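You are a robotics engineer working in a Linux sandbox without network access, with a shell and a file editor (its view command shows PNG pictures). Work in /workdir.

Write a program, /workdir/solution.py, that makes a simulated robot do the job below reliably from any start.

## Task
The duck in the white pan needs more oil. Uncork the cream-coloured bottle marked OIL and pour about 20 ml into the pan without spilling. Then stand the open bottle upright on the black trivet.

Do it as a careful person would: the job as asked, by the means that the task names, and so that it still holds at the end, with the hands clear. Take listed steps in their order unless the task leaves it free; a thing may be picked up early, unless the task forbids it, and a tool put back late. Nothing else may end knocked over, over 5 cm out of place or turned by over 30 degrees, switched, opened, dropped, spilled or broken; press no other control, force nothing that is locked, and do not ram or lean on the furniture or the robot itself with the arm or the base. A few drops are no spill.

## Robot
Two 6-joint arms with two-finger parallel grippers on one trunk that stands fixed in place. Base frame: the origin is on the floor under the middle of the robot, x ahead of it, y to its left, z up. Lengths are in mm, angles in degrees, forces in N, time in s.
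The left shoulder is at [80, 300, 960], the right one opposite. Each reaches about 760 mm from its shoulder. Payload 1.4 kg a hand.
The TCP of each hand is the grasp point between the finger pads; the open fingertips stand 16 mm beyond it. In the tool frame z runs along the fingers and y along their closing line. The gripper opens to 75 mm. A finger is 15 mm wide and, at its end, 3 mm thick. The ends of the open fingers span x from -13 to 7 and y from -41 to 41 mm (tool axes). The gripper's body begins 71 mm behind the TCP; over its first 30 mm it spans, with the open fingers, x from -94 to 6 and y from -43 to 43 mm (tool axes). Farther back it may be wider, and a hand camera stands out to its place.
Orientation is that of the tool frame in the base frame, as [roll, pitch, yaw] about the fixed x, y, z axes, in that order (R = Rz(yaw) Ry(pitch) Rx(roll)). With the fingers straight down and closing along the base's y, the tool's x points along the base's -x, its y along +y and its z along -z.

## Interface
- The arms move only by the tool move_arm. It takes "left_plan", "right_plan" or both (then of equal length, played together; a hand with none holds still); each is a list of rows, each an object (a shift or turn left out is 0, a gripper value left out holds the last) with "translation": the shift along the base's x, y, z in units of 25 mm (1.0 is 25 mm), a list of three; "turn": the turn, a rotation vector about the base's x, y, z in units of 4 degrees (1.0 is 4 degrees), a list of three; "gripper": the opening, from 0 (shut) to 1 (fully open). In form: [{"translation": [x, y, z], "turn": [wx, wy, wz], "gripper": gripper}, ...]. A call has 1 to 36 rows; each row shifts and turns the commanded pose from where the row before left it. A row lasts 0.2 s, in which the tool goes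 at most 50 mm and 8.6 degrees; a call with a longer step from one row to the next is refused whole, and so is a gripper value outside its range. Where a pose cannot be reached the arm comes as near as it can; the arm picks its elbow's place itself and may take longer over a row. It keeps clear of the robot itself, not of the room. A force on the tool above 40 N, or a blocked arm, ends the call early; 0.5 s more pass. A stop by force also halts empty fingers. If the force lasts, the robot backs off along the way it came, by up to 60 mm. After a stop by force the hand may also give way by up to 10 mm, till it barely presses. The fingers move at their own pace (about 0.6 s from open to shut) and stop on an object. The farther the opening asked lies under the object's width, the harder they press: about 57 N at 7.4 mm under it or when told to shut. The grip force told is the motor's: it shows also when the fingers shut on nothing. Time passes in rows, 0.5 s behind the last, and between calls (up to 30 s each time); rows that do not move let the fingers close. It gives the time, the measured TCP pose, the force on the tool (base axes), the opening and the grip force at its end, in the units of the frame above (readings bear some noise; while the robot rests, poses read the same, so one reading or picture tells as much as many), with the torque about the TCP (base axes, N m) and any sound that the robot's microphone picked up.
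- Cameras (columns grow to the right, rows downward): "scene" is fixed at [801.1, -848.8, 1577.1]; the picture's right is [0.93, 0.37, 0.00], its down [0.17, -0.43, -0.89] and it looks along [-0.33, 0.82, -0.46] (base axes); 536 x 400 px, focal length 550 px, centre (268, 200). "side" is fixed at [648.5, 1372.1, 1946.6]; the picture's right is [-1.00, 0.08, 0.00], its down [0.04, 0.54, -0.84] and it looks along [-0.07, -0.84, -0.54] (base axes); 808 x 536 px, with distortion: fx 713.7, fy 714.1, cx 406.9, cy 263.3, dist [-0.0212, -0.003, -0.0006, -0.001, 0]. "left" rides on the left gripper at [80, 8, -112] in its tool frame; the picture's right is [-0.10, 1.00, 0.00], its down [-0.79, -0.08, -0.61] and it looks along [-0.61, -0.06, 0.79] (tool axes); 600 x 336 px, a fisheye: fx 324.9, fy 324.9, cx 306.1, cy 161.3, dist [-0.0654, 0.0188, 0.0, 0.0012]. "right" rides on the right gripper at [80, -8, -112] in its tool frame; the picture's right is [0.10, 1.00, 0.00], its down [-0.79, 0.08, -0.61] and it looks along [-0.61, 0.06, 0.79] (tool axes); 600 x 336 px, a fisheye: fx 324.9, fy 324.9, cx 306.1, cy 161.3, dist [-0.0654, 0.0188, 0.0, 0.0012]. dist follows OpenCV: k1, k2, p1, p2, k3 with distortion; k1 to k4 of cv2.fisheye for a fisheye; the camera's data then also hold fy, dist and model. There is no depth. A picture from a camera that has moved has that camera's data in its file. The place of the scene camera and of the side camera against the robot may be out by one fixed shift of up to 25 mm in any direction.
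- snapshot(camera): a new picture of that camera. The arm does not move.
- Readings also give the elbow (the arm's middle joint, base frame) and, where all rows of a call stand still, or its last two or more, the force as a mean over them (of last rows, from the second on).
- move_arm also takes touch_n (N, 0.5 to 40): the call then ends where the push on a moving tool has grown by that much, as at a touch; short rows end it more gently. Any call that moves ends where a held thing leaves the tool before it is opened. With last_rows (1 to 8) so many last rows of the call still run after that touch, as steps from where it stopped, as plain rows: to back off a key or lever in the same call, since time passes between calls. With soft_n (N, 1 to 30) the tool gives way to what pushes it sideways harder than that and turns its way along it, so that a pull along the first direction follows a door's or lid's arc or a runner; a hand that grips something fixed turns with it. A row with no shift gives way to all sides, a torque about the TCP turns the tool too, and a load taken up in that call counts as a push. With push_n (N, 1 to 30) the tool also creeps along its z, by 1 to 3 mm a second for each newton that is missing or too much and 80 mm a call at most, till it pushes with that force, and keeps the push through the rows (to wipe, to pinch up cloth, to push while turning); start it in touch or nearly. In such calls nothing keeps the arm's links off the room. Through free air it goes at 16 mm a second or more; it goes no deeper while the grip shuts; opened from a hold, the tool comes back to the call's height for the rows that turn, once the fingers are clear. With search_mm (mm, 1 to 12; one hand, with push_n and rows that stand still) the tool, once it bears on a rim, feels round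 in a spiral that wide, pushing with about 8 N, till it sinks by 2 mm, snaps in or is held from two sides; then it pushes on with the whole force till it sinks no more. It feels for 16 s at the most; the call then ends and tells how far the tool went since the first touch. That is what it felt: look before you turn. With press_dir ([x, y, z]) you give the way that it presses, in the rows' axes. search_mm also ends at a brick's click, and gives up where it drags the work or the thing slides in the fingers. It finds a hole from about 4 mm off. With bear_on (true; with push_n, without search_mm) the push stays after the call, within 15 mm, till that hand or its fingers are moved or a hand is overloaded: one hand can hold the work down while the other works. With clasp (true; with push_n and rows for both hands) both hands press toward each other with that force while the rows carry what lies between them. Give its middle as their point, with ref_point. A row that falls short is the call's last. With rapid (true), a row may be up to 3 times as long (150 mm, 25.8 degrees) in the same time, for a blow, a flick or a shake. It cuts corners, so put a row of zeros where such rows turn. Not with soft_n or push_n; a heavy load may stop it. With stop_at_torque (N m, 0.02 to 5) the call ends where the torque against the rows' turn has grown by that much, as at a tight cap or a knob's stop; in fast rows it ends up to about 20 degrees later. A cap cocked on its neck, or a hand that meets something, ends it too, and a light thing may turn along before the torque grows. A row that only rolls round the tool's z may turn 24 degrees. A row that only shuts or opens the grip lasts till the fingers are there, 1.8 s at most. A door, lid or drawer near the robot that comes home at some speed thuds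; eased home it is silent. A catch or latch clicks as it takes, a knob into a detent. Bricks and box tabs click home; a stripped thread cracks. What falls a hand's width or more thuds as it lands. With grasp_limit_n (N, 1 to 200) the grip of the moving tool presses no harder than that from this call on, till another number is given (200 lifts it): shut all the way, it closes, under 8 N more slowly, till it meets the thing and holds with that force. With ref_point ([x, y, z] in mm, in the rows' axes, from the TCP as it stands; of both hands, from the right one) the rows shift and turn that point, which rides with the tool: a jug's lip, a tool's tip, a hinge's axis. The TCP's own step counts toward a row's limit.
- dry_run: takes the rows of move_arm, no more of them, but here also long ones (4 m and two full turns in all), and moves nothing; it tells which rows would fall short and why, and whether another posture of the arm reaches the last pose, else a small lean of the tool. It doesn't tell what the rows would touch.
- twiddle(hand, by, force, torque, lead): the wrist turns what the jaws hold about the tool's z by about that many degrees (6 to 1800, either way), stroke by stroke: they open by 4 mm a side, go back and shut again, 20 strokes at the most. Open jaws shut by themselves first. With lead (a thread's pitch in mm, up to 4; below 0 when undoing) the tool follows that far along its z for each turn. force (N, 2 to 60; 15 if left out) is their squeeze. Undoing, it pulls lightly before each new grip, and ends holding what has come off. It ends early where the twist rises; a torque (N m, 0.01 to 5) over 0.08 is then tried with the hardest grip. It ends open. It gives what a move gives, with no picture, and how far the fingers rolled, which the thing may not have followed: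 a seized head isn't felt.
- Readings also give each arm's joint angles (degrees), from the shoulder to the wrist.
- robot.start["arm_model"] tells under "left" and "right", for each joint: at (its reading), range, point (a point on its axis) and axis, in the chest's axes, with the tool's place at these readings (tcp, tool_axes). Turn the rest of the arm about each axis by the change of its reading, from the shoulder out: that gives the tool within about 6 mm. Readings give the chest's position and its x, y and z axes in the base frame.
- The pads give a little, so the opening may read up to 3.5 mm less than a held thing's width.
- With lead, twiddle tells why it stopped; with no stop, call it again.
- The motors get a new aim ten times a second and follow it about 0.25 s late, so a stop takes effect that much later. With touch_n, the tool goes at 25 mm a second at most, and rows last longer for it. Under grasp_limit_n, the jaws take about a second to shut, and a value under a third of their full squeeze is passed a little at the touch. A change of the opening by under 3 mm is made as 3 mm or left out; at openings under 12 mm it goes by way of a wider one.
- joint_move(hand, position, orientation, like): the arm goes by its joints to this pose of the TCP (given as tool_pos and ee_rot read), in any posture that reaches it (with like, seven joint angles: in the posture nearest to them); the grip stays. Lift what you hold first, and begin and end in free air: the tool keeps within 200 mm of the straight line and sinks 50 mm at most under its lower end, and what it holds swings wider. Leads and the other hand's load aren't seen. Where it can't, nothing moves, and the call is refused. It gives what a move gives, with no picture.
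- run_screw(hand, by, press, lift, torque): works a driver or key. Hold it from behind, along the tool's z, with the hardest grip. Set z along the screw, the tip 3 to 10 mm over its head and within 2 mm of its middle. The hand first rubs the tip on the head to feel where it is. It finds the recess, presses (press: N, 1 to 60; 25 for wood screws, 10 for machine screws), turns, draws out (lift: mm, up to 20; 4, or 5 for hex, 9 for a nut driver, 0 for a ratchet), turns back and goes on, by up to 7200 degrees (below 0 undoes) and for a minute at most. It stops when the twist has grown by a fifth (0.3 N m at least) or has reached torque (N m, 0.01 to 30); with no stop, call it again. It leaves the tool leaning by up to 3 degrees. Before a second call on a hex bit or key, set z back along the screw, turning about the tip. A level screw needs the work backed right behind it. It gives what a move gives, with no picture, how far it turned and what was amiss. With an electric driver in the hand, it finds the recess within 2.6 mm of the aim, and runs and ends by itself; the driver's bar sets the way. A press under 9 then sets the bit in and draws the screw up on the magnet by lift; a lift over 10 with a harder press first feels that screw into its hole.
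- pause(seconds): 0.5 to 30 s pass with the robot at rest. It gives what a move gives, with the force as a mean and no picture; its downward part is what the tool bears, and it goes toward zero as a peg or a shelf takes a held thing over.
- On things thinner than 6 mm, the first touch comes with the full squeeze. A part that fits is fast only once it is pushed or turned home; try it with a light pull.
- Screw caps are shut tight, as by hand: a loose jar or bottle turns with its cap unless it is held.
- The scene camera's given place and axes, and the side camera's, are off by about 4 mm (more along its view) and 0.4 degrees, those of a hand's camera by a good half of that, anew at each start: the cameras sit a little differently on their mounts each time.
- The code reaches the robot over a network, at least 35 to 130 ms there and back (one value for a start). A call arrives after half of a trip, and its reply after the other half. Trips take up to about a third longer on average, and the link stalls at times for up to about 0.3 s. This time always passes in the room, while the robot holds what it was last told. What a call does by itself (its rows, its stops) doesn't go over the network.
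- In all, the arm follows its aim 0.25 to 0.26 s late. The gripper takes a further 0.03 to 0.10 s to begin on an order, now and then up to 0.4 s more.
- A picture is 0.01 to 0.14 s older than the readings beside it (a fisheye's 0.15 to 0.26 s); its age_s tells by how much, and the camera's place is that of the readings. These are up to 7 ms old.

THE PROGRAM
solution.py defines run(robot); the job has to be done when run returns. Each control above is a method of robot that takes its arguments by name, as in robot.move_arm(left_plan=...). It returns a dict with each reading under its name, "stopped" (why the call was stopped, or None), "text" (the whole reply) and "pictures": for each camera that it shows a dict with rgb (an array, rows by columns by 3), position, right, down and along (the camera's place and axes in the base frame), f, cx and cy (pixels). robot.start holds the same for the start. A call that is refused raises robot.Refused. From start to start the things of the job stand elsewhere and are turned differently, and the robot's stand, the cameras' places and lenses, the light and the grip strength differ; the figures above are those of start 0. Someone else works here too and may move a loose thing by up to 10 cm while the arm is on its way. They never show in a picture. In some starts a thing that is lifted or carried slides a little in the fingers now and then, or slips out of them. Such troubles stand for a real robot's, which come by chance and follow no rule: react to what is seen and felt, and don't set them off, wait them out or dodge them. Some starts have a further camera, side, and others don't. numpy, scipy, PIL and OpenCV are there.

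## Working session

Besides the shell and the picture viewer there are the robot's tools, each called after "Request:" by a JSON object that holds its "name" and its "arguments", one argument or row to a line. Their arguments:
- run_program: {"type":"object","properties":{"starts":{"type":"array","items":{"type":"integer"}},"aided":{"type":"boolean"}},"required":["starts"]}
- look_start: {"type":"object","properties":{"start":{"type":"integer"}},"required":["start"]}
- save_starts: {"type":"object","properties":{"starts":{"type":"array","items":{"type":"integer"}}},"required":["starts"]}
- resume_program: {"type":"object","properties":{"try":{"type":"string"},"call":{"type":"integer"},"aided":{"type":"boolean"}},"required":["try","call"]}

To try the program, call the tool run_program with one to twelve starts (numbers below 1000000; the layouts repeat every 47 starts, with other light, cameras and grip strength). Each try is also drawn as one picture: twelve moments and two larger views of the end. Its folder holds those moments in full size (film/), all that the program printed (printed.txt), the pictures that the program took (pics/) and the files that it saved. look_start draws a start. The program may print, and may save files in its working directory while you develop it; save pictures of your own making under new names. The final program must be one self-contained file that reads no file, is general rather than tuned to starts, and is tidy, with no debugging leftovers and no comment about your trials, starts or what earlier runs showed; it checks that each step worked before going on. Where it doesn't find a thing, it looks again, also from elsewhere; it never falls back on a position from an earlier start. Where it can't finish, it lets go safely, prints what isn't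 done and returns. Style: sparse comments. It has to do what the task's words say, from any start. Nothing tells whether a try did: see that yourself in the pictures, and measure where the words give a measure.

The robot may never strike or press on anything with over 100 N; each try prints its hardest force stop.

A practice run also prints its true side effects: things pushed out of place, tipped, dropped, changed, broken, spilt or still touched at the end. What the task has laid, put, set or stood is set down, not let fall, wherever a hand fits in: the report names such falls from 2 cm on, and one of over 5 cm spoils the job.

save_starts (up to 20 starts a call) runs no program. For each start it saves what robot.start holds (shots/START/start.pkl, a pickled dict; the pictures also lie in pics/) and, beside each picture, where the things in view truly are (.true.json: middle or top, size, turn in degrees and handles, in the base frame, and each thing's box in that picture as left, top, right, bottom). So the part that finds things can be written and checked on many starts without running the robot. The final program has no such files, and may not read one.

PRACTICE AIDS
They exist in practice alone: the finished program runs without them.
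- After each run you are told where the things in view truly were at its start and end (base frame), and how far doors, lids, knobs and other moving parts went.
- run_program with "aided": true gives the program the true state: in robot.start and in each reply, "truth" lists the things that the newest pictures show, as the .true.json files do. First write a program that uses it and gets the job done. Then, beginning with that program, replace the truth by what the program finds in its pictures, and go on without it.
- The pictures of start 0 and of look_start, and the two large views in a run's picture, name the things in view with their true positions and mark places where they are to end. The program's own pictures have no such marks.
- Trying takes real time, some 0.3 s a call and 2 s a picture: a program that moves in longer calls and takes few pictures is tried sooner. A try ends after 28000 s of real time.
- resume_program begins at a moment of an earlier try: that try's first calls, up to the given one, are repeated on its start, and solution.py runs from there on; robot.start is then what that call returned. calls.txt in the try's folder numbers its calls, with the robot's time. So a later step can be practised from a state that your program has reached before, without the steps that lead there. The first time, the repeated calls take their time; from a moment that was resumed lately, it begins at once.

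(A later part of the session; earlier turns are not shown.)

```bash
cd /workdir; sed -n 640,1160p solution.py
```

```text
# ---------------------------------------------------------------- the job

class Job:
    """The right hand holds the bottle; the left draws the cork and lends its camera."""

    def __init__(self, robot):
        self.arms = Arms(robot)
        self.cameras = [name for name in robot.start["pictures"] if name not in self.arms.chain]
        self.trivet = self.pan = None
        self.rim = None  # the middle of the pan's rim in the right arm's readings
        self.held = None  # the bottle's pose in the right hand
        self.cork = None  # the corked bottle's pose in the left hand
        self.stance = None  # the bottle's pose as the right arm read it while it stood on the counter
        self.skew = 0.0  # how much farther the right hand is rolled than it reads
        self.jolts = []  # the tilts at which the pouring hand was stopped
        self.open = self.poured = False

    def vantage(self, hand, place, back, height=1110):
        """A pose from which the hand's camera looks down on a place."""
        chain = self.arms.chain[hand]
        outward = 1 if hand == "right" else -1
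        headings = bearing(place - chain.shoulder) + outward * np.array([0, 15, 30, 45])
        poses = [(place * [1, 1, 0] - back * level(heading) + height * UP, hand_axes(heading, pitch))
                 for pitch in (58, 54, 50, 44) for heading in headings]
        return next((pose for pose in poses if chain.margin(pose) > 9), poses[-4])

    def survey(self):
        """Note where the fixed cameras see the trivet and the pan; gives the places where they see the bottle."""
        views = [self.arms.look(name) for name in self.cameras]
        trivets = [place for score, place in map(find_trivet, views) if score > 0.6]
        pans = [place for score, place in map(find_pan, views) if score > 0.7]
        self.trivet = np.mean(trivets, 0) if trivets else self.trivet
        self.pan = np.mean(pans, 0) if pans else self.pan
        return [pose[0] for score, pose in sorted(map(search_bottle, views), key=lambda found: -found[0]) if score > 0.3]

    def home_in(self, hand, bottle, aim, measure, tolerance):
        """Move to aim(bottle) and look, till the hand is where it should be; gives the bottle as last seen."""
        for attempt in range(4):
            self.arms.go(0.6, True, **{hand: aim(bottle)})
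            score, bottle = measure(self.arms.look(hand), bottle)
            if score < 0.4:
                break
            if np.linalg.norm(aim(bottle)[0] - self.arms.pose(hand)[0]) < tolerance + 1.5 * attempt:
                return bottle
        return None

    # ------------------------------------------------------------ taking and setting down the bottle

    def find_bottle(self):
        arms = self.arms
        elsewhere = [(np.array([470, y, 0]), 1160) for y in (-150, 50, -350)]
        for place, height in [(place, 1110) for place in self.survey()] + elsewhere:
            for _ in range(3):
                arms.swing(right=self.vantage("right", place, 150, height))
                score, bottle = search_bottle(arms.look("right"))
                if score < 0.33:
                    break
                if apart(bottle[0], place) < 50 and height == 1110:
                    return bottle
                place, height = bottle[0], 1110
        raise Trouble("the bottle was not found")

    def take_bottle(self):
        for _ in range(5):
            place, axes = self.find_bottle()
            yaw = bearing(axes[:, 0])
            bottle = place, rotation(yaw * UP)
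            if self.grasp(bottle, max(yaw + np.arange(0, 360, 90), key=lambda heading: self.ease(bottle, heading))):
                return
        raise Trouble("the bottle could not be taken")

    def ease(self, bottle, heading):
        chain = self.arms.chain["right"]
        if level(heading) @ unit(bottle[0] - chain.shoulder) < 0.3:
            return -100
        over_trivet = self.trivet is not None and apart(bottle[0] - 130 * level(heading), self.trivet) < TRIVET_RADIUS + 35
        return chain.margin(*(approach(bottle, heading, stage) for stage in (OVER, BEFORE, NEAR, GRIP))) - 20 * over_trivet

    def sight(self, view, guess):
        return measure_open(view, guess) if self.open else measure_corked(view, guess, 50, (0, 90), 4)

    def grasp(self, bottle, heading):
        arms = self.arms
        arms.go(right=approach(bottle, heading, OVER))
        if self.sight(arms.look("right"), bottle)[0] < 0.4:
            return False
        seen = self.home_in("right", bottle, lambda seen: approach(seen, heading, BEFORE), self.sight, 15)
        if seen is None:
            arms.go(0.6, right=approach(bottle, heading, OVER))
            return False
        arms.go(0.6, True, right=approach(seen, heading, NEAR))
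        return self.pick_up(seen, heading)

    def pick_up(self, bottle, heading):
        """With the open hand at the standing bottle: grip and lift it, or else withdraw."""
        arms = self.arms
        seen = self.home_in("right", bottle, lambda seen: approach(seen, heading, GRIP),
                            lambda view, guess: measure_close(view, BOTTLE, guess), 4)
        if seen and 39 < arms.grip("right", 0) < 52:
            self.held = inverse(hold(*GRIP, 90 * (arms.gap("right") > 45.7)))
            self.check_hold()
            self.stance = self.bottle()
            self.skew = np.degrees((UP - self.stance[1][:, 2]) @ arms.pose("right")[1][:, 1])
            with suppress(Stopped):
                arms.play({"right": arms.strain("right", UP)}, [0, BOTTLE_WEIGHT])
                arms.shift(0.5, right=(90 * UP, np.zeros(3)))
                if self.holding():
                    return True
            self.lower_bottle()
            self.held = None
        arms.grip("right", 75)
        self.withdraw(seen or bottle, heading)
        return False

    def withdraw(self, bottle, heading):
        for stage in (NEAR, BEFORE, OVER):
            place, axes = approach(bottle, heading, stage)
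            self.arms.go(0.6, right=(np.r_[place[:2], max(place[2], self.arms.pose("right")[0][2])], axes))

    def holding(self, width=37):
        """Whether the right hand has the bottle by its body, or by any part over the given width."""
        return self.held is not None and self.arms.gap("right") > width

    def check_hold(self):
        """See how the bottle sits in the hand."""
        if not self.holding(15):
            raise Trouble("the bottle has slipped out of the hand")
        if not self.holding():
            self.held = compose(self.held, ((inverse(self.held)[0][2] - NECK_HEIGHT) * UP, np.eye(3)))
        score, held = measure_held(self.arms.look("right"), self.held)
        if score > 0.35:
            self.held = held

    def held_well(self, slide):
        """Whether it has slid no more than this, and the oil will miss the lower finger and be seen."""
        self.check_hold()
        x, _, z = self.held[0] + LIP_HEIGHT * self.held[1][:, 2]
        return inverse(self.held)[0][2] < GRIP[1] + slide and 0.93 * z - x > 40 and 80 - x < 1.51 * (z + 112)

    def secure(self, slide=10):
        """Take the bottle, or grip it anew if it sits badly."""
        if not self.holding(15):
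            self.arms.grip("right", 75)
            self.take_bottle()
        elif not self.held_well(slide):
            self.regrip()

    def regrip(self):
        bottle, heading = self.stand_on_counter()
        if not self.pick_up(bottle, heading):
            self.take_again(bottle, heading)

    def take_again(self, bottle, heading):
        if not any(self.grasp(bottle, heading) for _ in range(4)):
            raise Trouble("the bottle could not be gripped anew")

    def bottle(self):
        return compose(self.arms.pose("right"), self.held)

    def upright(self, heading):
        """The axes that the right arm reads for the truly upright bottle, with the hand at this heading."""
        return rotation((heading - bearing(self.stance[1] @ self.held[1][2])) * UP) @ self.stance[1]

    def over(self, foot, height):
        """The hand's pose with the bottle upright, this high over a place."""
        heading, sag = bearing(foot - self.arms.chain["right"].shoulder), self.stance[0][2] - COUNTER_Z
        return compose((foot + (sag + height) * UP, self.upright(heading)), inverse(self.held))

    def lower_bottle(self):
        if self.holding(15):
            with suppress(Stopped):
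                self.arms.lower("right", 130)

    def release_bottle(self):
        """Let go of the bottle that stands; gives its pose and the hand's heading."""
        arms = self.arms
        arms.play({"right": arms.strain("right", -UP)}, [0, 0.4 * BOTTLE_WEIGHT])
        heading = bearing(arms.pose("right")[1][:, 2])
        bottle, self.held = (self.bottle()[0], self.upright(heading)), None
        arms.grip("right", 75)
        return bottle, heading

    def stand_on_counter(self):
        foot = np.r_[self.stance[0][:2], COUNTER_Z]
        if self.trivet is not None:
            foot[1] = min(foot[1], self.trivet[1] - 2 * TRIVET_RADIUS)
        self.arms.go(0.8, right=self.over(foot, 110))
        with suppress(Stopped):
            self.arms.go(0.6, True, right=self.over(foot, 25))
        self.lower_bottle()
        return self.release_bottle()

    # ------------------------------------------------------------ the cork

    def uncork(self):
        arms = self.arms
        low = {hand: arms.pose(hand) for hand in arms.chain if arms.pose(hand)[0][2] < 1000}
        if low:
            arms.go(**{hand: (place * [1, 1, 0] + 1030 * UP, axes) for hand, (place, axes) in low.items()})
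        station = np.array([400.0, -90, 1178]), rotation(29 * level(235))  # where both arms pull with little friction
        for deeper in (0, 2, 0, 4, -2, 2):
            self.secure()
            with suppress(Stopped):
                arms.go(1, True, right=compose(station, hold(GRIP[0], GRIP[1] - CORK_HEIGHT, GRIP[2], 94)))
            if not self.holding():
                continue
            self.open = self.pinch(deeper) and self.pull()
            if self.open:
                return self.put_cork_down()
            self.release_cork()
        raise Trouble("the cork could not be drawn")

    def pinch(self, deeper):
        """Take hold of the cork, with the left hand squarely opposite the right."""
        arms, bottle = self.arms, self.bottle()
        opposite = bearing(self.held[1][2]) + 180

        def aim(back):
            grip = hold(PINCH[0] - deeper + back, PINCH[1] + back / 8 - deeper / 2, PINCH[2], opposite)
            return lambda bottle: compose(bottle, grip)

        arms.swing(left=aim(150)(bottle))
        bottle = self.home_in("left", bottle, aim(80), lambda view, guess: measure_corked(view, guess, 60), 12)
        bottle = bottle and self.home_in("left", bottle, aim(25), lambda view, guess: measure_close(view, CORKED, guess), 5)
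        if not bottle:
            return False
        target = aim(0)(bottle)
        for tolerance in (3, 4, 5):
            arms.go(0.5, True, left=target)
            if np.linalg.norm(arms.pose("left")[0] - target[0]) < tolerance:
                self.cork = compose(inverse(arms.pose("left")), bottle)
                return 20 < arms.grip("left", 0) < 30
        return False

    def pull(self):
        """Tug the hands apart, harder each time, in such a way that the soft wrists stay as they are."""
        arms, slack, taut = self.arms, 4, False
        axis = compose(arms.pose("left"), self.cork)[1][:, 2]
        start = {hand: arms.pose(hand)[0] for hand in arms.chain}
        strains = {"left": arms.strain("left", axis), "right": arms.strain("right", -self.bottle()[1][:, 2])}
        # Both hands also rise with the pull, so that the bottle's recoil stays clear of the counter.
        paths = {hand: lambda n, strain=strain: (strain(n)[0] + n * UP, strain(n)[1]) for hand, strain in strains.items()}
        for force in range(10, 47, 2):
            rise = np.linspace(slack, force, np.clip(force // 4, 5, 7))
            try:
                if not taut:
                    arms.play(paths, [0, slack / 2, slack])
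                arms.play(paths, np.r_[rise, force, rise[::-1]], rapid=force > 34)
                taut = True
            except Stopped:
                taut = False
            left, right = (arms.pose(hand)[0] - start[hand] for hand in ("left", "right"))
            gripping = arms.gap("left") > 18 and self.holding()
            if "pop" in arms.reading["text"] or gripping and (left - right) @ axis > 30:
                return True
            if not gripping:
                break
            if not taut:
                arms.shift(0.5, **dict.fromkeys(start, (-(left + right) / 2, np.zeros(3))))
        if taut:
            arms.play(paths, [slack, slack / 2, 0])
        return False

    def release_cork(self):
        self.cork = None
        self.arms.grip("left", 75)
        self.arms.shift(0.6, left=(40 * UP - 80 * self.arms.pose("left")[1][:, 2], np.zeros(3)))

    def put_cork_down(self):
        """Stand the cork on a bare spot of the counter, left of the trivet."""
        arms = self.arms
        if self.holding():
            arms.go(0.7, right=(np.array([430.0, -190, 1085]), hand_axes(40, GRIP[2])))
        with suppress(Stopped):
            anchor = self.stance[0] * [1, 1, 0] + [0, 200, TRIVET_Z] if self.trivet is None else self.trivet
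            arms.swing(left=self.vantage("left", anchor + [20, 170, 0], 180))
            view = arms.look("left")
            score, seen = find_trivet(view, self.trivet)
            if score > 0.6:
                anchor = self.trivet = seen
            spots = [anchor + [x, y, COUNTER_Z - TRIVET_Z] for y in (200, 240, 280) for x in (10, 40, 70)]
            spot = min(spots, key=lambda spot: max(clutter(view, spot), 0.03))
            spot[2] = max(COUNTER_Z, spot[2])
            axes = hand_axes(bearing(spot - arms.chain["left"].shoulder), PINCH[2] + 2)
            arms.go(left=(spot + 120 * UP, axes))
            arms.go(0.5, True, left=(spot + 68 * UP, axes))
            if arms.gap("left") > 18:
                arms.lower("left", 110)
        if arms.gap("left") < 18:
            print("The cork has slipped out of the hand.")
        self.cork = None
        arms.grip("left", 60)
        arms.shift(0.5, left=(80 * UP - 30 * arms.pose("left")[1][:, 2], np.zeros(3)))
        arms.grip("left", 75)

    # ------------------------------------------------------------ pouring

    def find_pan(self):
        """Look for the pan with the fixed cameras and, while its place is unknown, with the left hand's."""
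        arms = self.arms
        pans = [place for score, place in (find_pan(arms.look(name)) for name in self.cameras) if score > 0.45]
        if pans and (self.pan is None or min(apart(place, self.pan) for place in pans) > 30):
            self.pan = np.mean(pans, 0)
        for y in (-100, -300, 100):
            if self.pan is None:
                arms.swing(left=self.vantage("left", np.array([800, y, 0]), 580, 1180))
                score, place = find_pan(arms.look("left"))
                self.pan = np.r_[place[:2], PAN_RIM_Z] if score > 0.55 else None
        if self.pan is None:
            raise Trouble("the pan was not found")
        self.rim = self.pan + (self.stance[0][2] - COUNTER_Z) * UP

    def over_pan(self, tilt, spot):
        """The hand's pose with the tilted bottle at a spot's height over the rim and its lip, once level, over that spot."""
        spot, tipped = self.rim + spot, np.radians(min(tilt, FIRST_TILT))
        z = spot[2] + 25 * np.sin(tipped) + self.held[0][0] * np.cos(tipped)
        shoulder = self.arms.chain["right"].shoulder * [1, 1, 0]
        heading, pitch = bearing(spot - shoulder), GRIP[2] - 4
        reach = min(apart(spot, shoulder), STEADY_REACH - max(z - 1050, 0))
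        lip = hand_axes(heading - 8, pitch, -90) @ (self.held[0] + LIP_HEIGHT * self.held[1][:, 2])
        return shoulder + reach * level(heading) - lip * [1, 1, 0] + z * UP, hand_axes(heading - 8, pitch, self.skew - tilt)

    def tilt(self):
        return lean(self.bottle()[1][:, 2]) + self.skew

    def roll(self, angle):
        """Tip the bottle on; gives False after a stop, at which the hand sags."""
        axis = self.arms.pose("right")[1][:, 2]
        with suppress(Stopped):
            self.arms.play({"right": lambda s: (np.zeros(3), rotation(-s * axis))}, [0, angle, angle])
            return True
        return False

    def watch(self, before=None):
        """How much stirs under the lip, whether the pan has got more oil since a picture before, and the last picture."""
        views = []
        for _ in range(5):
            views.append(self.arms.look("right"))
            time.sleep(0.05)
        wetter = before is not None and yellowing(before, views[-1], self.rim) > 0.06
        return np.median(flicker(views, self.bottle())), wetter, views[-1]

    def pour(self):
        self.find_trivet()
        for slide in (10, 14, 14, 18, 18, 18):
            with suppress(Stopped):
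                self.secure(slide)
                self.tip_over_pan(slide)
                if not self.poured:
                    self.regrip()
            if self.poured:
                return
        raise Trouble("the bottle could not be held steady over the pan")

    def tip_over_pan(self, slide):
        arms = self.arms
        self.find_pan()
        arms.go(0.8, right=self.over_pan(0, NEAR_SIDE + 10 * UP))
        if not self.held_well(slide):
            return
        self.find_pan()
        arms.go(0.6, right=self.over_pan(0, NEAR_SIDE))
        spot = NEAR_SIDE
        try:
            arms.follow({"right": lambda s: self.over_pan(FIRST_TILT * s, NEAR_SIDE)}, 0.6, 2)
            if not self.held_well(slide):
                return
            score, rim = measure_rim(arms.look("right"), self.rim)
            self.rim = rim if score > 0.35 else self.rim
            spot = WIDE_SPOT if apart(self.rim + WIDE_SPOT, arms.chain["right"].shoulder) < STEADY_REACH - 8 else NEAR_SPOT
            for above in (15, 6, 0):  # coming from above, the joints' friction helps to carry the arm
                place, axes = self.over_pan(FIRST_TILT, spot + above * UP)
                shift, turn = difference(arms.pose("right"), (place, axes))
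                arms.shift(0.4, 1, right=(shift - np.clip(shift[2], 0, 8) * UP, turn))
            if self.held_well(slide):
                self.dose()
        finally:
            top, up_first = self.tilt(), np.array([3, 3, 0.8])
            arms.follow({"right": lambda s: self.over_pan(top * (1 - s), spot + (ASIDE - spot) * s ** up_first)}, 1, 0)

    def dose(self):
        """Tip the bottle little by little till oil shows, then to the angle beyond the first drops that lets out the dose."""
        arms, first = self.arms, None
        stir, _, view = self.watch()
        stirs = [stir]
        while self.tilt() < 105:
            pose = arms.pose("right")
            if not self.roll(0.5):
                self.jolts.append(self.tilt())
                arms.go(0.5, right=pose)
                arms.wait(1)
                view = None  # what the jolt has slopped out is no sign of the first drops
            stir, wetter, view = self.watch(view)
            stream, dripped = np.clip(3 * np.median(stirs), 10, 14), first is not None
            stirs.append(stir)
            if not (wetter or stir > stream):
                first = None
            elif not dripped:
                first = self.tilt()
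            if wetter or dripped and stir > stream:
                beyond = DOSE_TILT - SLOP_TILT * min(sum(jolt > first - 9 for jolt in self.jolts), 4)
                full = first + beyond * arms.gap("right") / 46  # lying on its narrow side, it gives less a degree
                self.roll(full - self.tilt())
                end = arms.reading["t"] + DOSE_TIME
                if full - self.tilt() > 0.7:
                    self.roll(full - self.tilt())
                stir, wetter, view = self.watch(view)
                if wetter or stir > stream:
                    self.poured = True
                    arms.wait(0.5)
                    return time.sleep(max(0, end - arms.reading["t"]))
                first = None
        raise Trouble("no oil came")

    # ------------------------------------------------------------ the trivet

    def find_trivet(self):
        """Look at the trivet with the left hand's camera, going elsewhere if it is not in view."""
        arms = self.arms
        known = [] if self.trivet is None else [self.trivet]
        for place in known + [np.array([450, y, TRIVET_Z]) for y in (150, 0, 300, -150)]:
            for _ in range(2):
                pose = self.vantage("left", place + [0, 50, 0], 180)
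                if np.linalg.norm(arms.pose("left")[0] - pose[0]) > 40:
                    arms.swing(left=pose)
                score, seen = find_trivet(arms.look("left"), place)
                if score < 0.6:
                    break
                if apart(seen, place) < 60:
                    self.trivet = seen
                    return
                place = seen
        raise Trouble("the trivet was not found")

    def miss(self, bottle, camera="left", standing=True):
        """The level way from the bottle's foot to the trivet's middle, and whether the camera sees the bottle."""
        view = self.arms.look(camera)
        found, trivet = find_trivet(view, self.trivet)
        score, seen = measure_open(view, bottle)
        foot = (seen if score > 0.3 else bottle)[0]
        if standing and score > 0.3:  # the trivet's plane tells the distance better than the bottle's size
            foot = view.eye + (foot - view.eye) * (trivet - view.eye)[2] / (foot - view.eye)[2]
        return (trivet - foot) * [1, 1, 0] if found > 0.5 else None, score > 0.3

    def land(self):
        """Bring the bottle down on the trivet; gives whether it may be let go."""
        arms = self.arms
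        outward = (self.trivet - arms.chain["right"].shoulder) * [1, 1, 0]
        short = unit(outward) * np.clip(np.linalg.norm(outward) - 660, 0, 40)  # the arm's reach ends there
        foot = np.r_[self.trivet[:2], TRIVET_Z] - short
        arms.go(right=self.over(foot, 100))
        self.check_hold()
        for attempt in range(4):
            with suppress(Trouble):
                arms.go(0.6, True, right=self.over(foot, 25))
            if not self.holding():
                self.lower_bottle()
                return True
            miss, _ = self.miss(self.bottle(), standing=False)
            if miss is None or np.linalg.norm(miss) > 80:
                break
            if np.linalg.norm(miss - short) < 30 + 10 * attempt:
                self.lower_bottle()
                miss, _ = self.miss(self.bottle())
                if miss is None or np.linalg.norm(miss) < 50 or not self.holding():
                    return True
                arms.go(0.6, right=self.over(foot, 45))
            foot = foot + miss - short
        arms.go(0.6, right=self.over(foot, 100))
        arms.go(right=self.over(foot - [0, 220, 0], 100))
        return False

    def stand_on_trivet(self):
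        for _ in range(4):
            self.check_hold()
            self.find_trivet()
            try:
                if not self.land():
                    continue
            except Stopped:
                continue
            bottle, heading = self.release_bottle()
            self.withdraw(bottle, heading)
            sights = [self.miss(bottle, camera) for camera in self.arms.chain]
            misses = [np.linalg.norm(miss) for miss, seen in sights if miss is not None and seen]
            if not misses:
                raise Trouble("the bottle is not seen standing on the trivet")
            if min(misses) < TRIVET_RADIUS - 30:
                return
            self.take_again(bottle, heading)
        raise Trouble("the bottle could not be brought onto the trivet")

    def let_go(self):
        """Set down whatever the hands still hold."""
        if self.cork is not None:
            (self.put_cork_down if self.open else self.release_cork)()
        if self.holding(15):
            self.check_hold()
            self.withdraw(*self.stand_on_counter())


def run(robot):
    job = Job(robot)
    steps = [("uncork the bottle", job.uncork), ("pour the oil", job.pour),
             ("stand the bottle on the trivet", job.stand_on_trivet)]
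    try:
        while steps:
            steps[0][1]()
            steps.pop(0)
    except (Trouble, robot.Refused) as trouble:
        print("Not done: %s (%s)." % (", ".join(name for name, _ in steps), trouble))
        try:
            job.let_go()
        except (Trouble, robot.Refused) as trouble:
            print("The hands could not be emptied (%s)." % trouble)
```

View /workdir/runs/122_start1066/film.png

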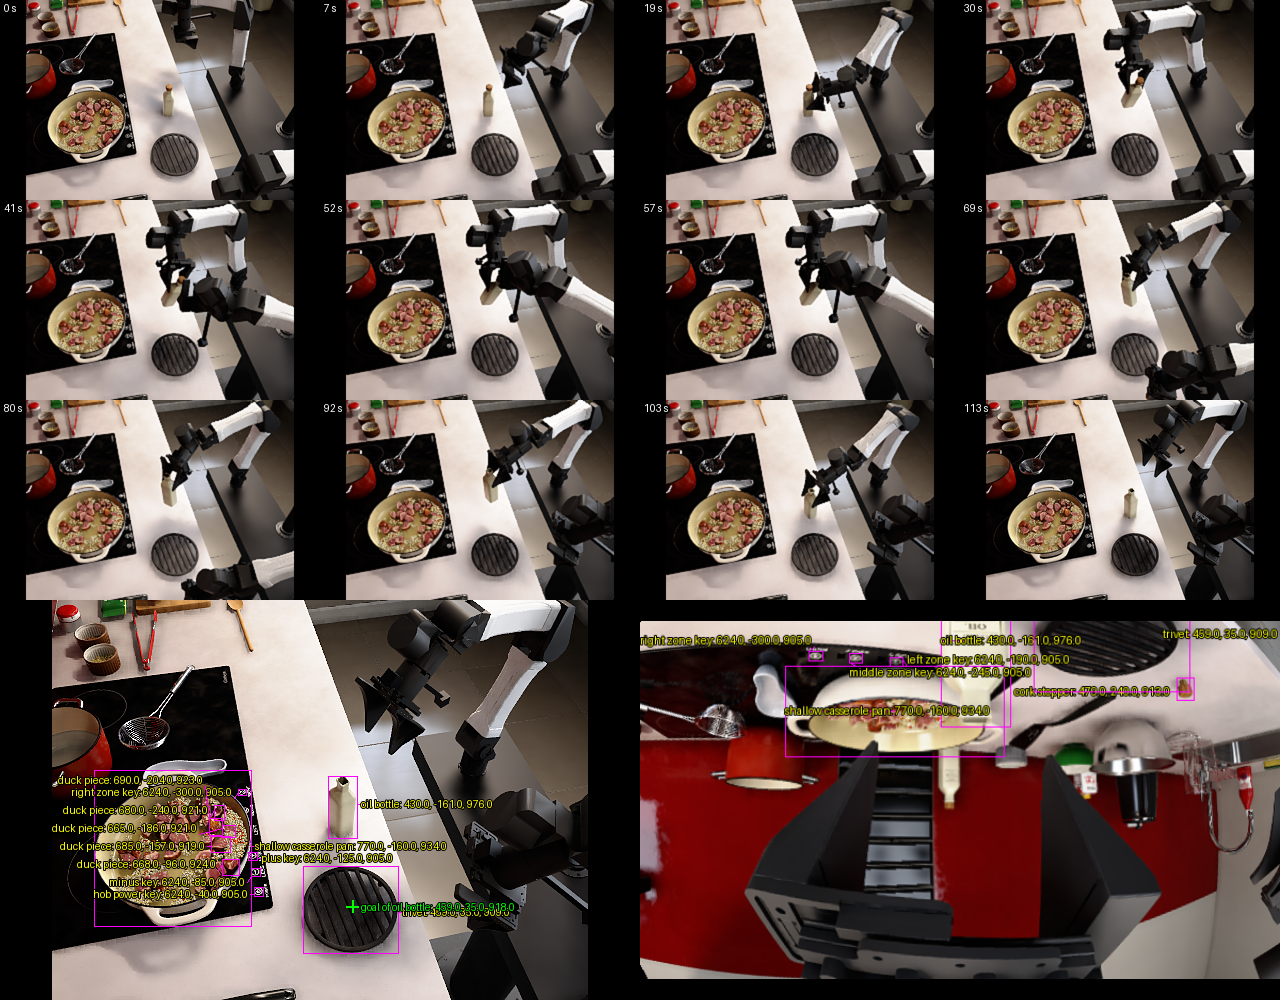

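```bash
cd /workdir; cut -c1-260 runs/122_start1066/calls.txt
```

```text
1 1.1 s move_arm
2 1.2 s snapshot
3 1.3 s snapshot
4 4.2 s move_arm
5 4.3 s snapshot
6 6.8 s move_arm
7 6.8 s snapshot
8 8.8 s move_arm
9 9.8 s move_arm
10 9.9 s snapshot
11 11.6 s move_arm
12 12.6 s move_arm
13 12.6 s snapshot
14 14.8 s move_arm
15 15.7 s move_arm
16 17.3 s move_arm
17 17.4 s snapshot
18 18.9 s move_arm
19 19.9 s move_arm
20 20.0 s snapshot
21 21.4 s move_arm
22 21.4 s snapshot
23 22.3 s move_arm
24 24.1 s move_arm
25 28.2 s move_arm
26 29.6 s move_arm
27 30.6 s move_arm
28 35.1 s move_arm
29 36.9 s move_arm
30 37.9 s move_arm
31 37.9 s snapshot
32 39.9 s move_arm
33 40.9 s move_arm
34 41.0 s snapshot
35 42.8 s move_arm
36 42.8 s snapshot
37 44.5 s move_arm
38 45.8 s move_arm
39 46.8 s move_arm
40 49.4 s move_arm
41 52.0 s move_arm
42 54.6 s move_arm
43 57.2 s move_arm
44 59.8 s move_arm
45 63.2 s move_arm
46 67.0 s move_arm
47 67.0 s snapshot
48 68.9 s move_arm
49 70.7 s move_arm
50 71.6 s move_arm
51 72.8 s move_arm
52 73.8 s move_arm
53 74.5 s move_arm
54 75.3 s move_arm
55 76.1 s move_arm
56 76.8 s move_arm
57 77.6 s move_arm
58 78.4 s move_arm
59 79.2 s move_arm
60 79.9 s move_arm
61 80.7 s move_arm
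62 81.5 s move_arm
63 82.2 s move_arm
64 83.0 s move_arm
65 84.2 s move_arm
66 86.3 s move_arm
67 87.9 s move_arm
68 90.1 s move_arm
69 90.2 s snapshot
70 90.3 s snapshot
71 92.1 s move_arm
72 93.8 s move_arm
73 95.0 s move_arm
74 95.8 s move_arm
75 96.5 s move_arm
76 97.3 s move_arm
77 98.1 s move_arm
78 98.8 s move_arm
79 99.6 s move_arm
80 100.4 s move_arm
81 101.6 s move_arm
82 102.9 s move_arm
83 103.9 s move_arm
84 104.0 s snapshot
85 105.1 s move_arm
86 106.5 s move_arm
87 107.9 s move_arm
88 109.2 s move_arm
89 110.0 s move_arm
90 110.1 s snapshot
91 111.1 s move_arm
92 111.2 s snapshot
93 112.2 s move_arm
94 112.2 s snapshot
95 113.2 s move_arm
96 113.3 s snapshot
```

```bash
cd /workdir; for r in 119_start1019 120_start1019; do echo == $r; ls runs/$r; tail -n 45 runs/$r/solution.py | cut -c1-220; cat runs/$r/printed.txt | cut -c1-220 | head -80; done; ls runs | grep -E '^11[4-9]'
```

```text
== 119_start1019
calls.txt
film.png
printed.txt
solution.py
import numpy as np,time
from scipy.spatial.transform import Rotation as Ro
def run(robot):
    S={'x':robot.start}; home=np.array(robot.start['right_tool_pos'])
    def P(): return np.array(S['x']['right_tool_pos'])
    def Z(): return Ro.from_euler('xyz',S['x']['right_ee_rot'],degrees=True).as_matrix()[:,2]
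    def roll(a,n=1):
        q=S['x']['right_joint angles'][-1]; p=P()
        S['x']=robot.move_arm(right_plan=[{'turn':(-a/n*Z()/4).tolist()}]*n+[{'translation':[0,0,0]}])
        print('%s%.1f/%.1f'%('STOP' if S['x']['stopped'] else '',q-S['x']['right_joint angles'][-1],P()[2]-home[2]),end=' '); time.sleep(0.5)
        return S['x']['stopped']
    for c in range(4):
        for i in range(8):
            if roll(1): return
        roll(-10,3); roll(2); print()
    for i in range(8):
        if roll(0.02): return
0.9/-1.3 1.0/-0.8 0.8/-2.0 1.2/-1.3 1.0/-1.2 1.2/-2.2 STOP-0.1/-23.8 
== 120_start1019
calls.txt
film.png
printed.txt
solution.py
            if not misses:
                raise Trouble("the bottle is not seen standing on the trivet")
            if min(misses) < TRIVET_RADIUS - 30:
                return
            self.take_again(bottle, heading)
        raise Trouble("the bottle could not be brought onto the trivet")

    def let_go(self):
        """Set down whatever the hands still hold."""
        if self.cork is not None:
            (self.put_cork_down if self.open else self.release_cork)()
        if self.holding(15):
            self.check_hold()
            self.withdraw(*self.stand_on_counter())


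def run(robot):
    job = Job(robot)
    steps = [("uncork the bottle", job.uncork), ("pour the oil", job.pour),
             ("stand the bottle on the trivet", job.stand_on_trivet)]
    try:
        while steps:
            steps[0][1]()
            steps.pop(0)
    except (Trouble, robot.Refused) as trouble:
        print("Not done: %s (%s)." % (", ".join(name for name, _ in steps), trouble))
        try:
            job.let_go()
        except (Trouble, robot.Refused) as trouble:
            print("The hands could not be emptied (%s)." % trouble)

def run(robot):
    arms=Arms.__new__(Arms); arms.robot,arms.reading=robot,robot.start
    home=arms.pose('right')[0][2]; sink=0; n=0
    while n<34:
        place,axes=arms.pose('right'); q=arms.joints('right')[-1]; n+=1
        try:
            arms.play({"right": lambda s: (-s*sink*UP, rotation(-s*0.5*axes[:, 2]))}, [0,1,1])
            print('%.1f/%.1f'%(q-arms.joints('right')[-1],arms.pose('right')[0][2]-home),end=' '); time.sleep(0.7)
        except Stopped:
            print('STOP %.1f'%(arms.pose('right')[0][2]-home)); sink=1.0
            rise=home+15-arms.pose('right')[0][2]; turn=difference(arms.pose('right'),(place,axes))[1]; t=arms.reading['t']
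            try: arms.follow({'right':lambda s:((rise*min(1,2*s)+25*np.sin(np.pi*s))*UP,rotation(min(1,2*s)*turn))},0.5,0)
            except Stopped: print('STOP in lift')
            print('lifted %.1f in %.1f s'%(arms.pose('right')[0][2]-home,arms.reading['t']-t),difference(arms.pose('right'),(place,axes))); arms.wait(1)
STOP -20.0
STOP in lift
lifted -17.3 in 2.9 s (array([ 3.2, -0.2, 17.3]), array([ 0.22365797, -5.45159013, -0.06539425]))
0.2/-17.9 0.2/-21.6 0.4/-22.4 0.6/-25.7 0.5/-31.4 0.6/-30.8 0.2/-32.8 0.8/-34.5 0.6/-36.5 0.3/-37.3 0.5/-37.7 0.7/-38.9 0.3/-39.5 0.5/-44.5 STOP -62.7
lifted -12.3 in 3.4 s (array([ -0.6,  -1. , -32.2]), array([ 0.34522573, -2.76659984, -0.1267177 ]))
0.2/-12.1 STOP -30.5
lifted -9.0 in 2.6 s (array([-1.2, -1.1, -3.1]), array([ 0.34050857, -2.76940845, -0.10729576]))
0.3/-12.2 0.5/-12.0 0.4/-13.2 0.7/-15.2 0.4/-16.6 0.4/-17.0 0.7/-16.5 0.6/-19.6 0.2/-20.3 STOP -41.1
lifted -11.7 in 2.8 s (array([-1.8, -1.7, -8.6]), array([ 0.66877944, -3.15194314, -0.23397601]))
0.2/-12.9 0.3/-9.4 STOP -32.3
lifted -7.5 in 1.6 s (array([ 3.8, -1.4, -1.9]), array([ 0.73759451, -4.75046322, -0.43803511]))
0.1/-68.2 0.0/-69.0 0.3/-71.8 
114_start1016
114_start1019
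114_start1206
114_start1207
115_start1019
116_start1019
117_start1019
118_start1019
118_start1066
118_start1160
118_start1200
118_start1203
118_start1204
118_start1206
118_start1207
118_start1210
118_start1254
119_start1019
```

```bash
cd /workdir; grep -n -v -E 'snapshot$' runs/122_start1207/calls.txt | sed -n 50,140p | cut -c1-200; cat dev/trace.py | head -60
```

```text
71:71 94.4 s move_arm
73:73 96.4 s move_arm
74:74 98.2 s move_arm
75:75 99.0 s move_arm
76:76 99.8 s move_arm
77:77 100.6 s move_arm
78:78 101.4 s move_arm
79:79 102.2 s move_arm
80:80 103.0 s move_arm
81:81 103.7 s move_arm
82:82 104.5 s move_arm
83:83 105.3 s move_arm
84:84 106.1 s move_arm
85:85 107.5 s move_arm
86:86 109.5 s move_arm
87:87 110.7 s move_arm
88:88 112.9 s move_arm
93:93 116.3 s move_arm
97:97 118.0 s move_arm
98:98 123.0 s move_arm
101:101 125.8 s move_arm
102:102 127.2 s move_arm
103:103 128.6 s move_arm
110:110 130.7 s move_arm
116:116 132.6 s move_arm
122:122 134.4 s move_arm
128:128 136.3 s move_arm
134:134 138.1 s move_arm
140:140 140.0 s move_arm
146:146 142.1 s move_arm
152:152 143.9 s move_arm
158:158 145.8 s move_arm
164:164 147.7 s move_arm
170:170 149.5 s move_arm
176:176 151.4 s move_arm
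182:182 153.3 s move_arm
188:188 155.1 s move_arm
194:194 157.0 s move_arm
200:200 159.3 s move_arm
201:201 160.5 s move_arm
202:202 162.1 s pause
208:208 164.0 s move_arm
214:214 165.9 s move_arm
220:220 167.7 s move_arm
226:226 169.6 s move_arm
232:232 171.6 s move_arm
238:238 174.0 s move_arm
239:239 175.2 s move_arm
240:240 176.8 s pause
246:246 179.1 s move_arm
247:247 180.3 s move_arm
248:248 181.9 s pause
254:254 183.7 s move_arm
260:260 185.7 s move_arm
266:266 187.6 s move_arm
272:272 189.4 s move_arm
278:278 191.3 s move_arm
284:284 193.2 s move_arm
290:290 195.2 s move_arm
296:296 197.1 s move_arm
302:302 198.9 s move_arm
308:308 200.8 s move_arm
314:314 202.7 s move_arm
320:320 204.5 s move_arm
326:326 206.9 s move_arm
327:327 208.1 s move_arm
328:328 209.7 s pause
334:334 211.7 s move_arm
340:340 213.6 s move_arm
346:346 215.4 s move_arm
352:352 217.4 s move_arm
358:358 219.3 s move_arm
364:364 221.2 s move_arm
370:370 223.0 s move_arm
376:376 224.9 s move_arm
382:382 227.3 s move_arm
383:383 228.5 s move_arm
384:384 230.1 s pause
390:390 231.9 s move_arm
396:396 233.8 s move_arm
402:402 235.6 s move_arm
408:408 237.5 s move_arm
414:414 239.4 s move_arm
420:420 241.2 s move_arm
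426:426 243.1 s move_arm
432:432 244.9 s move_arm
438:438 246.8 s move_arm
444:444 248.7 s move_arm
450:450 250.6 s move_arm
456:456 252.4 s move_arm
462:462 254.3 s move_arm


# ---- development only
import pickle, functools
np.set_printoptions(precision=1,suppress=True,linewidth=220)
CMD={}; DATA={}; STATE={'t':0,'truth':[]}
def LOG(*a):
    with open('log.txt','a') as f: print('%6.1f'%STATE['t'],*a,file=f)
def thing(T,name):
    L=[t for t in T or [] if t['name']==name and 'centre' in t]
    return L[0] if L else None
def brief(x):
    if isinstance(x,View): return 'view%d'%x.n
    if isinstance(x,tuple) and len(x)==2 and getattr(x[1],'shape',0)==(3,3): return '<%s z%s h%.0f>'%(x[0],(x[1][:,2]*57.3)[:2],bearing(x[1][:,0]))
    if isinstance(x,(tuple,list)): return '('+' '.join(brief(y) for y in x[:4])+')'
    if isinstance(x,(float,np.floating)): return '%.3f'%x
    if callable(x): return ''
    return str(x) if np.size(x)<7 else '..'
class Spy:
    def __init__(s,r): s.r=r; s.start=r.start; s.Refused=r.Refused; CMD.update({h:np.array(r.start[h+'_tool_pos']) for h in ('left','right')})
    def __getattr__(s,k):
        def f(**kw):
            x=getattr(s.r,k)(**kw); STATE['t']=x.get('t',STATE['t']); STATE['last']=x
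            if x.get('truth'): STATE['truth']=x['truth']
            if k=='move_arm':
                for h in ('left','right'):
                    if x['stopped']: CMD[h]=None
                    if CMD.get(h) is not None: CMD[h]=CMD[h]+25*np.sum([r.get('translation',[0,0,0]) for r in kw.get(h+'_plan',[{}])],0)
            if k!='snapshot':
                extra=[l for l in x['text'].split('\n') if l and not l.startswith(('t:','left_','right_','chest','left joints','right joints','stops so far'))]
                if extra or x['stopped']: LOG('   !',x['stopped'],extra)
            return x
        return f
_look=Arms.look
def look(self,camera):
    v=_look(self,camera); v.n=len(DATA); x=STATE['last']
    DATA[v.n]=dict(pic=x['pictures'][camera],hand=v.hand,gap=v.gap,truth=x.get('truth'),camera=camera,t=STATE['t'],calls=[])
    return v
Arms.look=look
def wrap_vision(name):
    f=globals()[name]
    def g(view,*a,**k):
        r=f(view,*a,**k); DATA[view.n]['calls'].append((name,[x for x in a if not isinstance(x,list) or len(x)>2],r))
        tr=thing(DATA[view.n]['truth'],{'find_trivet':'trivet','find_pan':'shallow casserole pan'}.get(name,'oil bottle'))
        LOG('  see',name,view.n,DATA[view.n]['camera'],brief(r),'' if not tr or name=='clutter' else 'true %s %s %s'%(tr['centre'],tr['yaw'],tr['tilt']))
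        return r
    globals()[name]=g
for n in ('search_bottle','measure_corked','measure_close','measure_open','measure_held','find_trivet','find_pan','clutter','measure_rim'): wrap_vision(n)
_play=Arms.play
def play(self,paths,marks,**k):
    try: _play(self,paths,marks,**k)
    finally:
        for h in paths:
            p,R=self.pose(h); LOG('    ',h,'%d/%.0f'%(len(marks)-1,max(marks)),p,'head %.0f pitch %.1f'%(bearing(R[:,2]),-np.degrees(np.arcsin(R[2,2]))),'gap',self.gap(h),'F',self.reading[h+'_contact_force'],'q',self.joints(h).round(),'' if CMD.get(h) is None else (CMD[h]-p).round())
Arms.play=play
def wrap_job(cls,name):
    f=getattr(cls,name)
    def g(self,*a,**k):
        LOG('>',name,*map(brief,a)); r=f(self,*a,**k); LOG('<',name,brief(r)); return r
    setattr(cls,name,g)
```

```bash
cd /workdir; for r in 115_start1019 116_start1019 117_start1019; do echo == $r; head -3 runs/$r/calls.txt; tail -n 28 runs/$r/solution.py | cut -c1-240; cat runs/$r/printed.txt | cut -c1-260 | head -70; done; head -3 runs/119_start1019/calls.txt; grep -c . runs/119_start1019/calls.txt
```

```text
== 115_start1019
1 1.2 s move_arm
2 1.3 s snapshot
3 1.4 s snapshot
import numpy as np
from scipy.spatial.transform import Rotation as Ro
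def run(robot):
    S={'x':robot.start}; home=np.array(robot.start['right_tool_pos'])
    def P(): return np.array(S['x']['right_tool_pos'])
    def Z(): return Ro.from_euler('xyz',S['x']['right_ee_rot'],degrees=True).as_matrix()[:,2]
    R0=Ro.from_euler('xyz',S['x']['right_ee_rot'],degrees=True)
    def move(rows,**k):
        S['x']=robot.move_arm(right_plan=[{'translation':(np.array(s)/25).tolist(),'turn':(np.array(t)/4).tolist()} for s,t in rows],**k)
        return bool(S['x']['stopped'])
    O=np.zeros(3)
    def back():
        for _ in range(2):
            d=home-P(); w=np.degrees((R0*Ro.from_euler('xyz',S['x']['right_ee_rot'],degrees=True).inv()).as_rotvec())
            if np.linalg.norm(d)>10: move([(d/3,w/3)]*3)
    for name,rows,k in [('base',lambda t:[(O,t),(O,O)],{}),('one row',lambda t:[(O,t)],{}),('rapid',lambda t:[(O,t),(O,O)],{'rapid':True}),
                        ('touch',lambda t:[(O,t),(O,O)],{'touch_n':40}),('torque',lambda t:[(O,t),(O,O)],{'stop_at_torque':5}),
                        ('soft',lambda t:[(O,t),(O,O)],{'soft_n':30}),('dip',lambda t:[(O+[0,0,3],t),(O-[0,0,3],O)],{}),('base',lambda t:[(O,t),(O,O)],{})]:
        out=[]
        for i in range(16):
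            t0=S['x']['t']; s=move(rows((-0.5 if i%8<4 else 0.5)*Z()),**k)
            out.append(('STOP' if s else '')+'%.0f'%(P()[2]-home[2]))
            if s: back()
        print(name,'%.1f s'%(S['x']['t']-t0),*out)
        back()
base 1.0 s STOP-20 -16 -18 -20 -21 -21 -21 -22 -21 -23 -23 -24 -24 -24 -24 -24
one row 0.8 s -25 -25 -30 -30 -30 -30 -31 -31 -31 -30 -30 -30 -30 -30 -31 -31
rapid 1.0 s -28 -28 -28 -30 -30 -30 -30 -31 -31 -32 -33 -32 -32 -34 -34 -34
touch 1.0 s -32 -32 -33 -34 -34 -34 -35 -35 -35 -35 -35 -35 -35 -35 -36 -36
torque 1.0 s -49 -52 -52 -55 -56 -56 -56 -57 -56 -56 -56 -54 -54 -56 -56 -57
soft 1.1 s STOP-17 -35 -35 -34 -35 -35 -35 -38 -38 -37 -37 -39 -40 -40 -40 -40
dip 1.1 s -6 -5 -4 -3 STOP-24 STOP-36 -17 STOP-36 -32 -31 -31 -32 -32 -32 -34 -33
base 1.0 s STOP-42 STOP-45 -57 -58 -58 -59 -59 -60 -60 -59 -59 -59 -59 -59 -59 -59
== 116_start1019
1 1.2 s move_arm
2 1.3 s snapshot
3 1.4 s snapshot
import numpy as np
from scipy.spatial.transform import Rotation as Ro
FIRST=0
def run(robot):
    S={'x':robot.start}; home=np.array(robot.start['right_tool_pos']); up=0
    def P(): return np.array(S['x']['right_tool_pos'])
    def Z(): return Ro.from_euler('xyz',S['x']['right_ee_rot'],degrees=True).as_matrix()[:,2]
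    def move(rows,**k):
        S['x']=robot.move_arm(right_plan=[{'translation':(np.array(s)/25).tolist(),'turn':(np.array(t)/4).tolist()} for s,t in rows],**k)
        return bool(S['x']['stopped'])
    O=np.zeros(3); U=np.array([0,0,0.5])
    for name,rows,k in [('touch',lambda t:[(U,t),(O,O)],{'touch_n':40}),('rapid',lambda t:[(U,t),(O,O)],{'rapid':True}),('one row',lambda t:[(U,t)],{}),
                        ('torque',lambda t:[(U,t),(O,O)],{'stop_at_torque':5}),('base',lambda t:[(U,t),(O,O)],{})][FIRST:]:
        for i in range(8):
            t0=S['x']['t']; s=move(rows((-0.5 if i%8<4 else 0.5)*Z()),**k); up+=0.5
            print(name,'%.1f s'%(S['x']['t']-t0),'lag +%.1f'%(up-(P()[2]-home[2])),S['x']['right_joint angles'][-1],S['x']['stopped'])
            if s: return
touch 1.0 s lag +0.8 -75.9 None
touch 1.0 s lag +1.4 -76.5 None
touch 1.0 s lag +1.9 -76.6 None
touch 1.0 s lag +1.3 -77.2 None
touch 1.5 s lag +19.9 -76.5 stopped in row 2 (right hand): the arm was blocked; the commanded pose is now the measured one
== 117_start1019
1 1.2 s move_arm
2 1.3 s snapshot
3 1.4 s snapshot
import numpy as np
from scipy.spatial.transform import Rotation as Ro
FIRST=2
def run(robot):
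    S={'x':robot.start}; home=np.array(robot.start['right_tool_pos']); up=0
    def P(): return np.array(S['x']['right_tool_pos'])
    def Z(): return Ro.from_euler('xyz',S['x']['right_ee_rot'],degrees=True).as_matrix()[:,2]
    def move(rows,**k):
        S['x']=robot.move_arm(right_plan=[{'translation':(np.array(s)/25).tolist(),'turn':(np.array(t)/4).tolist()} for s,t in rows],**k)
        return bool(S['x']['stopped'])
    O=np.zeros(3); U=np.array([0,0,0.5])
    for name,rows,k in [('touch',lambda t:[(U,t),(O,O)],{'touch_n':40}),('rapid',lambda t:[(U,t),(O,O)],{'rapid':True}),('one row',lambda t:[(U,t)],{}),
                        ('torque',lambda t:[(U,t),(O,O)],{'stop_at_torque':5}),('base',lambda t:[(U,t),(O,O)],{})][FIRST:]:
        for i in range(8):
            t0=S['x']['t']; s=move(rows((-0.5 if i%8<4 else 0.5)*Z()),**k); up+=0.5
            print(name,'%.1f s'%(S['x']['t']-t0),'lag +%.1f'%(up-(P()[2]-home[2])),S['x']['right_joint angles'][-1],S['x']['stopped'])
            if s: return
one row 0.8 s lag +0.9 -75.9 None
one row 0.8 s lag +1.3 -76.5 None
one row 1.3 s lag +20.1 -75.8 stopped in row 1 (right hand): the arm was blocked; the commanded pose is now the measured one
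1 1.2 s move_arm
2 1.3 s snapshot
3 1.4 s snapshot
114
```

```bash
cd /workdir; cat > solution.py <<'E'
import numpy as np,time
from scipy.spatial.transform import Rotation as Ro
np.set_printoptions(precision=1,suppress=True,linewidth=200)
def run(robot):
    S={'x':robot.start}; home=np.array(robot.start['right_tool_pos'])
    def P(): return np.array(S['x']['right_tool_pos'])
    def R(): return Ro.from_euler('xyz',S['x']['right_ee_rot'],degrees=True)
    def Q(): return np.array(S['x']['right_joint angles'])
    print('start',home,Q())
    for i in range(10):
        p,r=P(),R()
        S['x']=robot.move_arm(right_plan=[{'turn':(-0.5*r.as_matrix()[:,2]/4).tolist()},{'translation':[0,0,0]}])
        print('roll',P()-home,Q(),S['x']['stopped']); time.sleep(0.7)
        if S['x']['stopped']: break
    lagp=p-P(); lagr=r*R().inv(); print('lag',lagp,lagr.as_rotvec(degrees=True))
    cp=p+np.array([0,0,10]); cr=r
    for i in range(40):
        t=S['x']['t']
        try: S['x']=robot.joint_move(hand='right',position=cp.tolist(),orientation=cr.as_euler('xyz',degrees=True).tolist(),like=Q().tolist())
        except robot.Refused as e: print('refused',e); break
        print('%.1f s'%(S['x']['t']-t),P()-home,Q(),S['x']['stopped'])
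        if i==0: print(S['x']['text'])
        time.sleep(0.7)
        cr=cr*Ro.from_rotvec([0,0,-0.5 if i%20<10 else 0.5],degrees=True)
E
```

```text
(no output)
```

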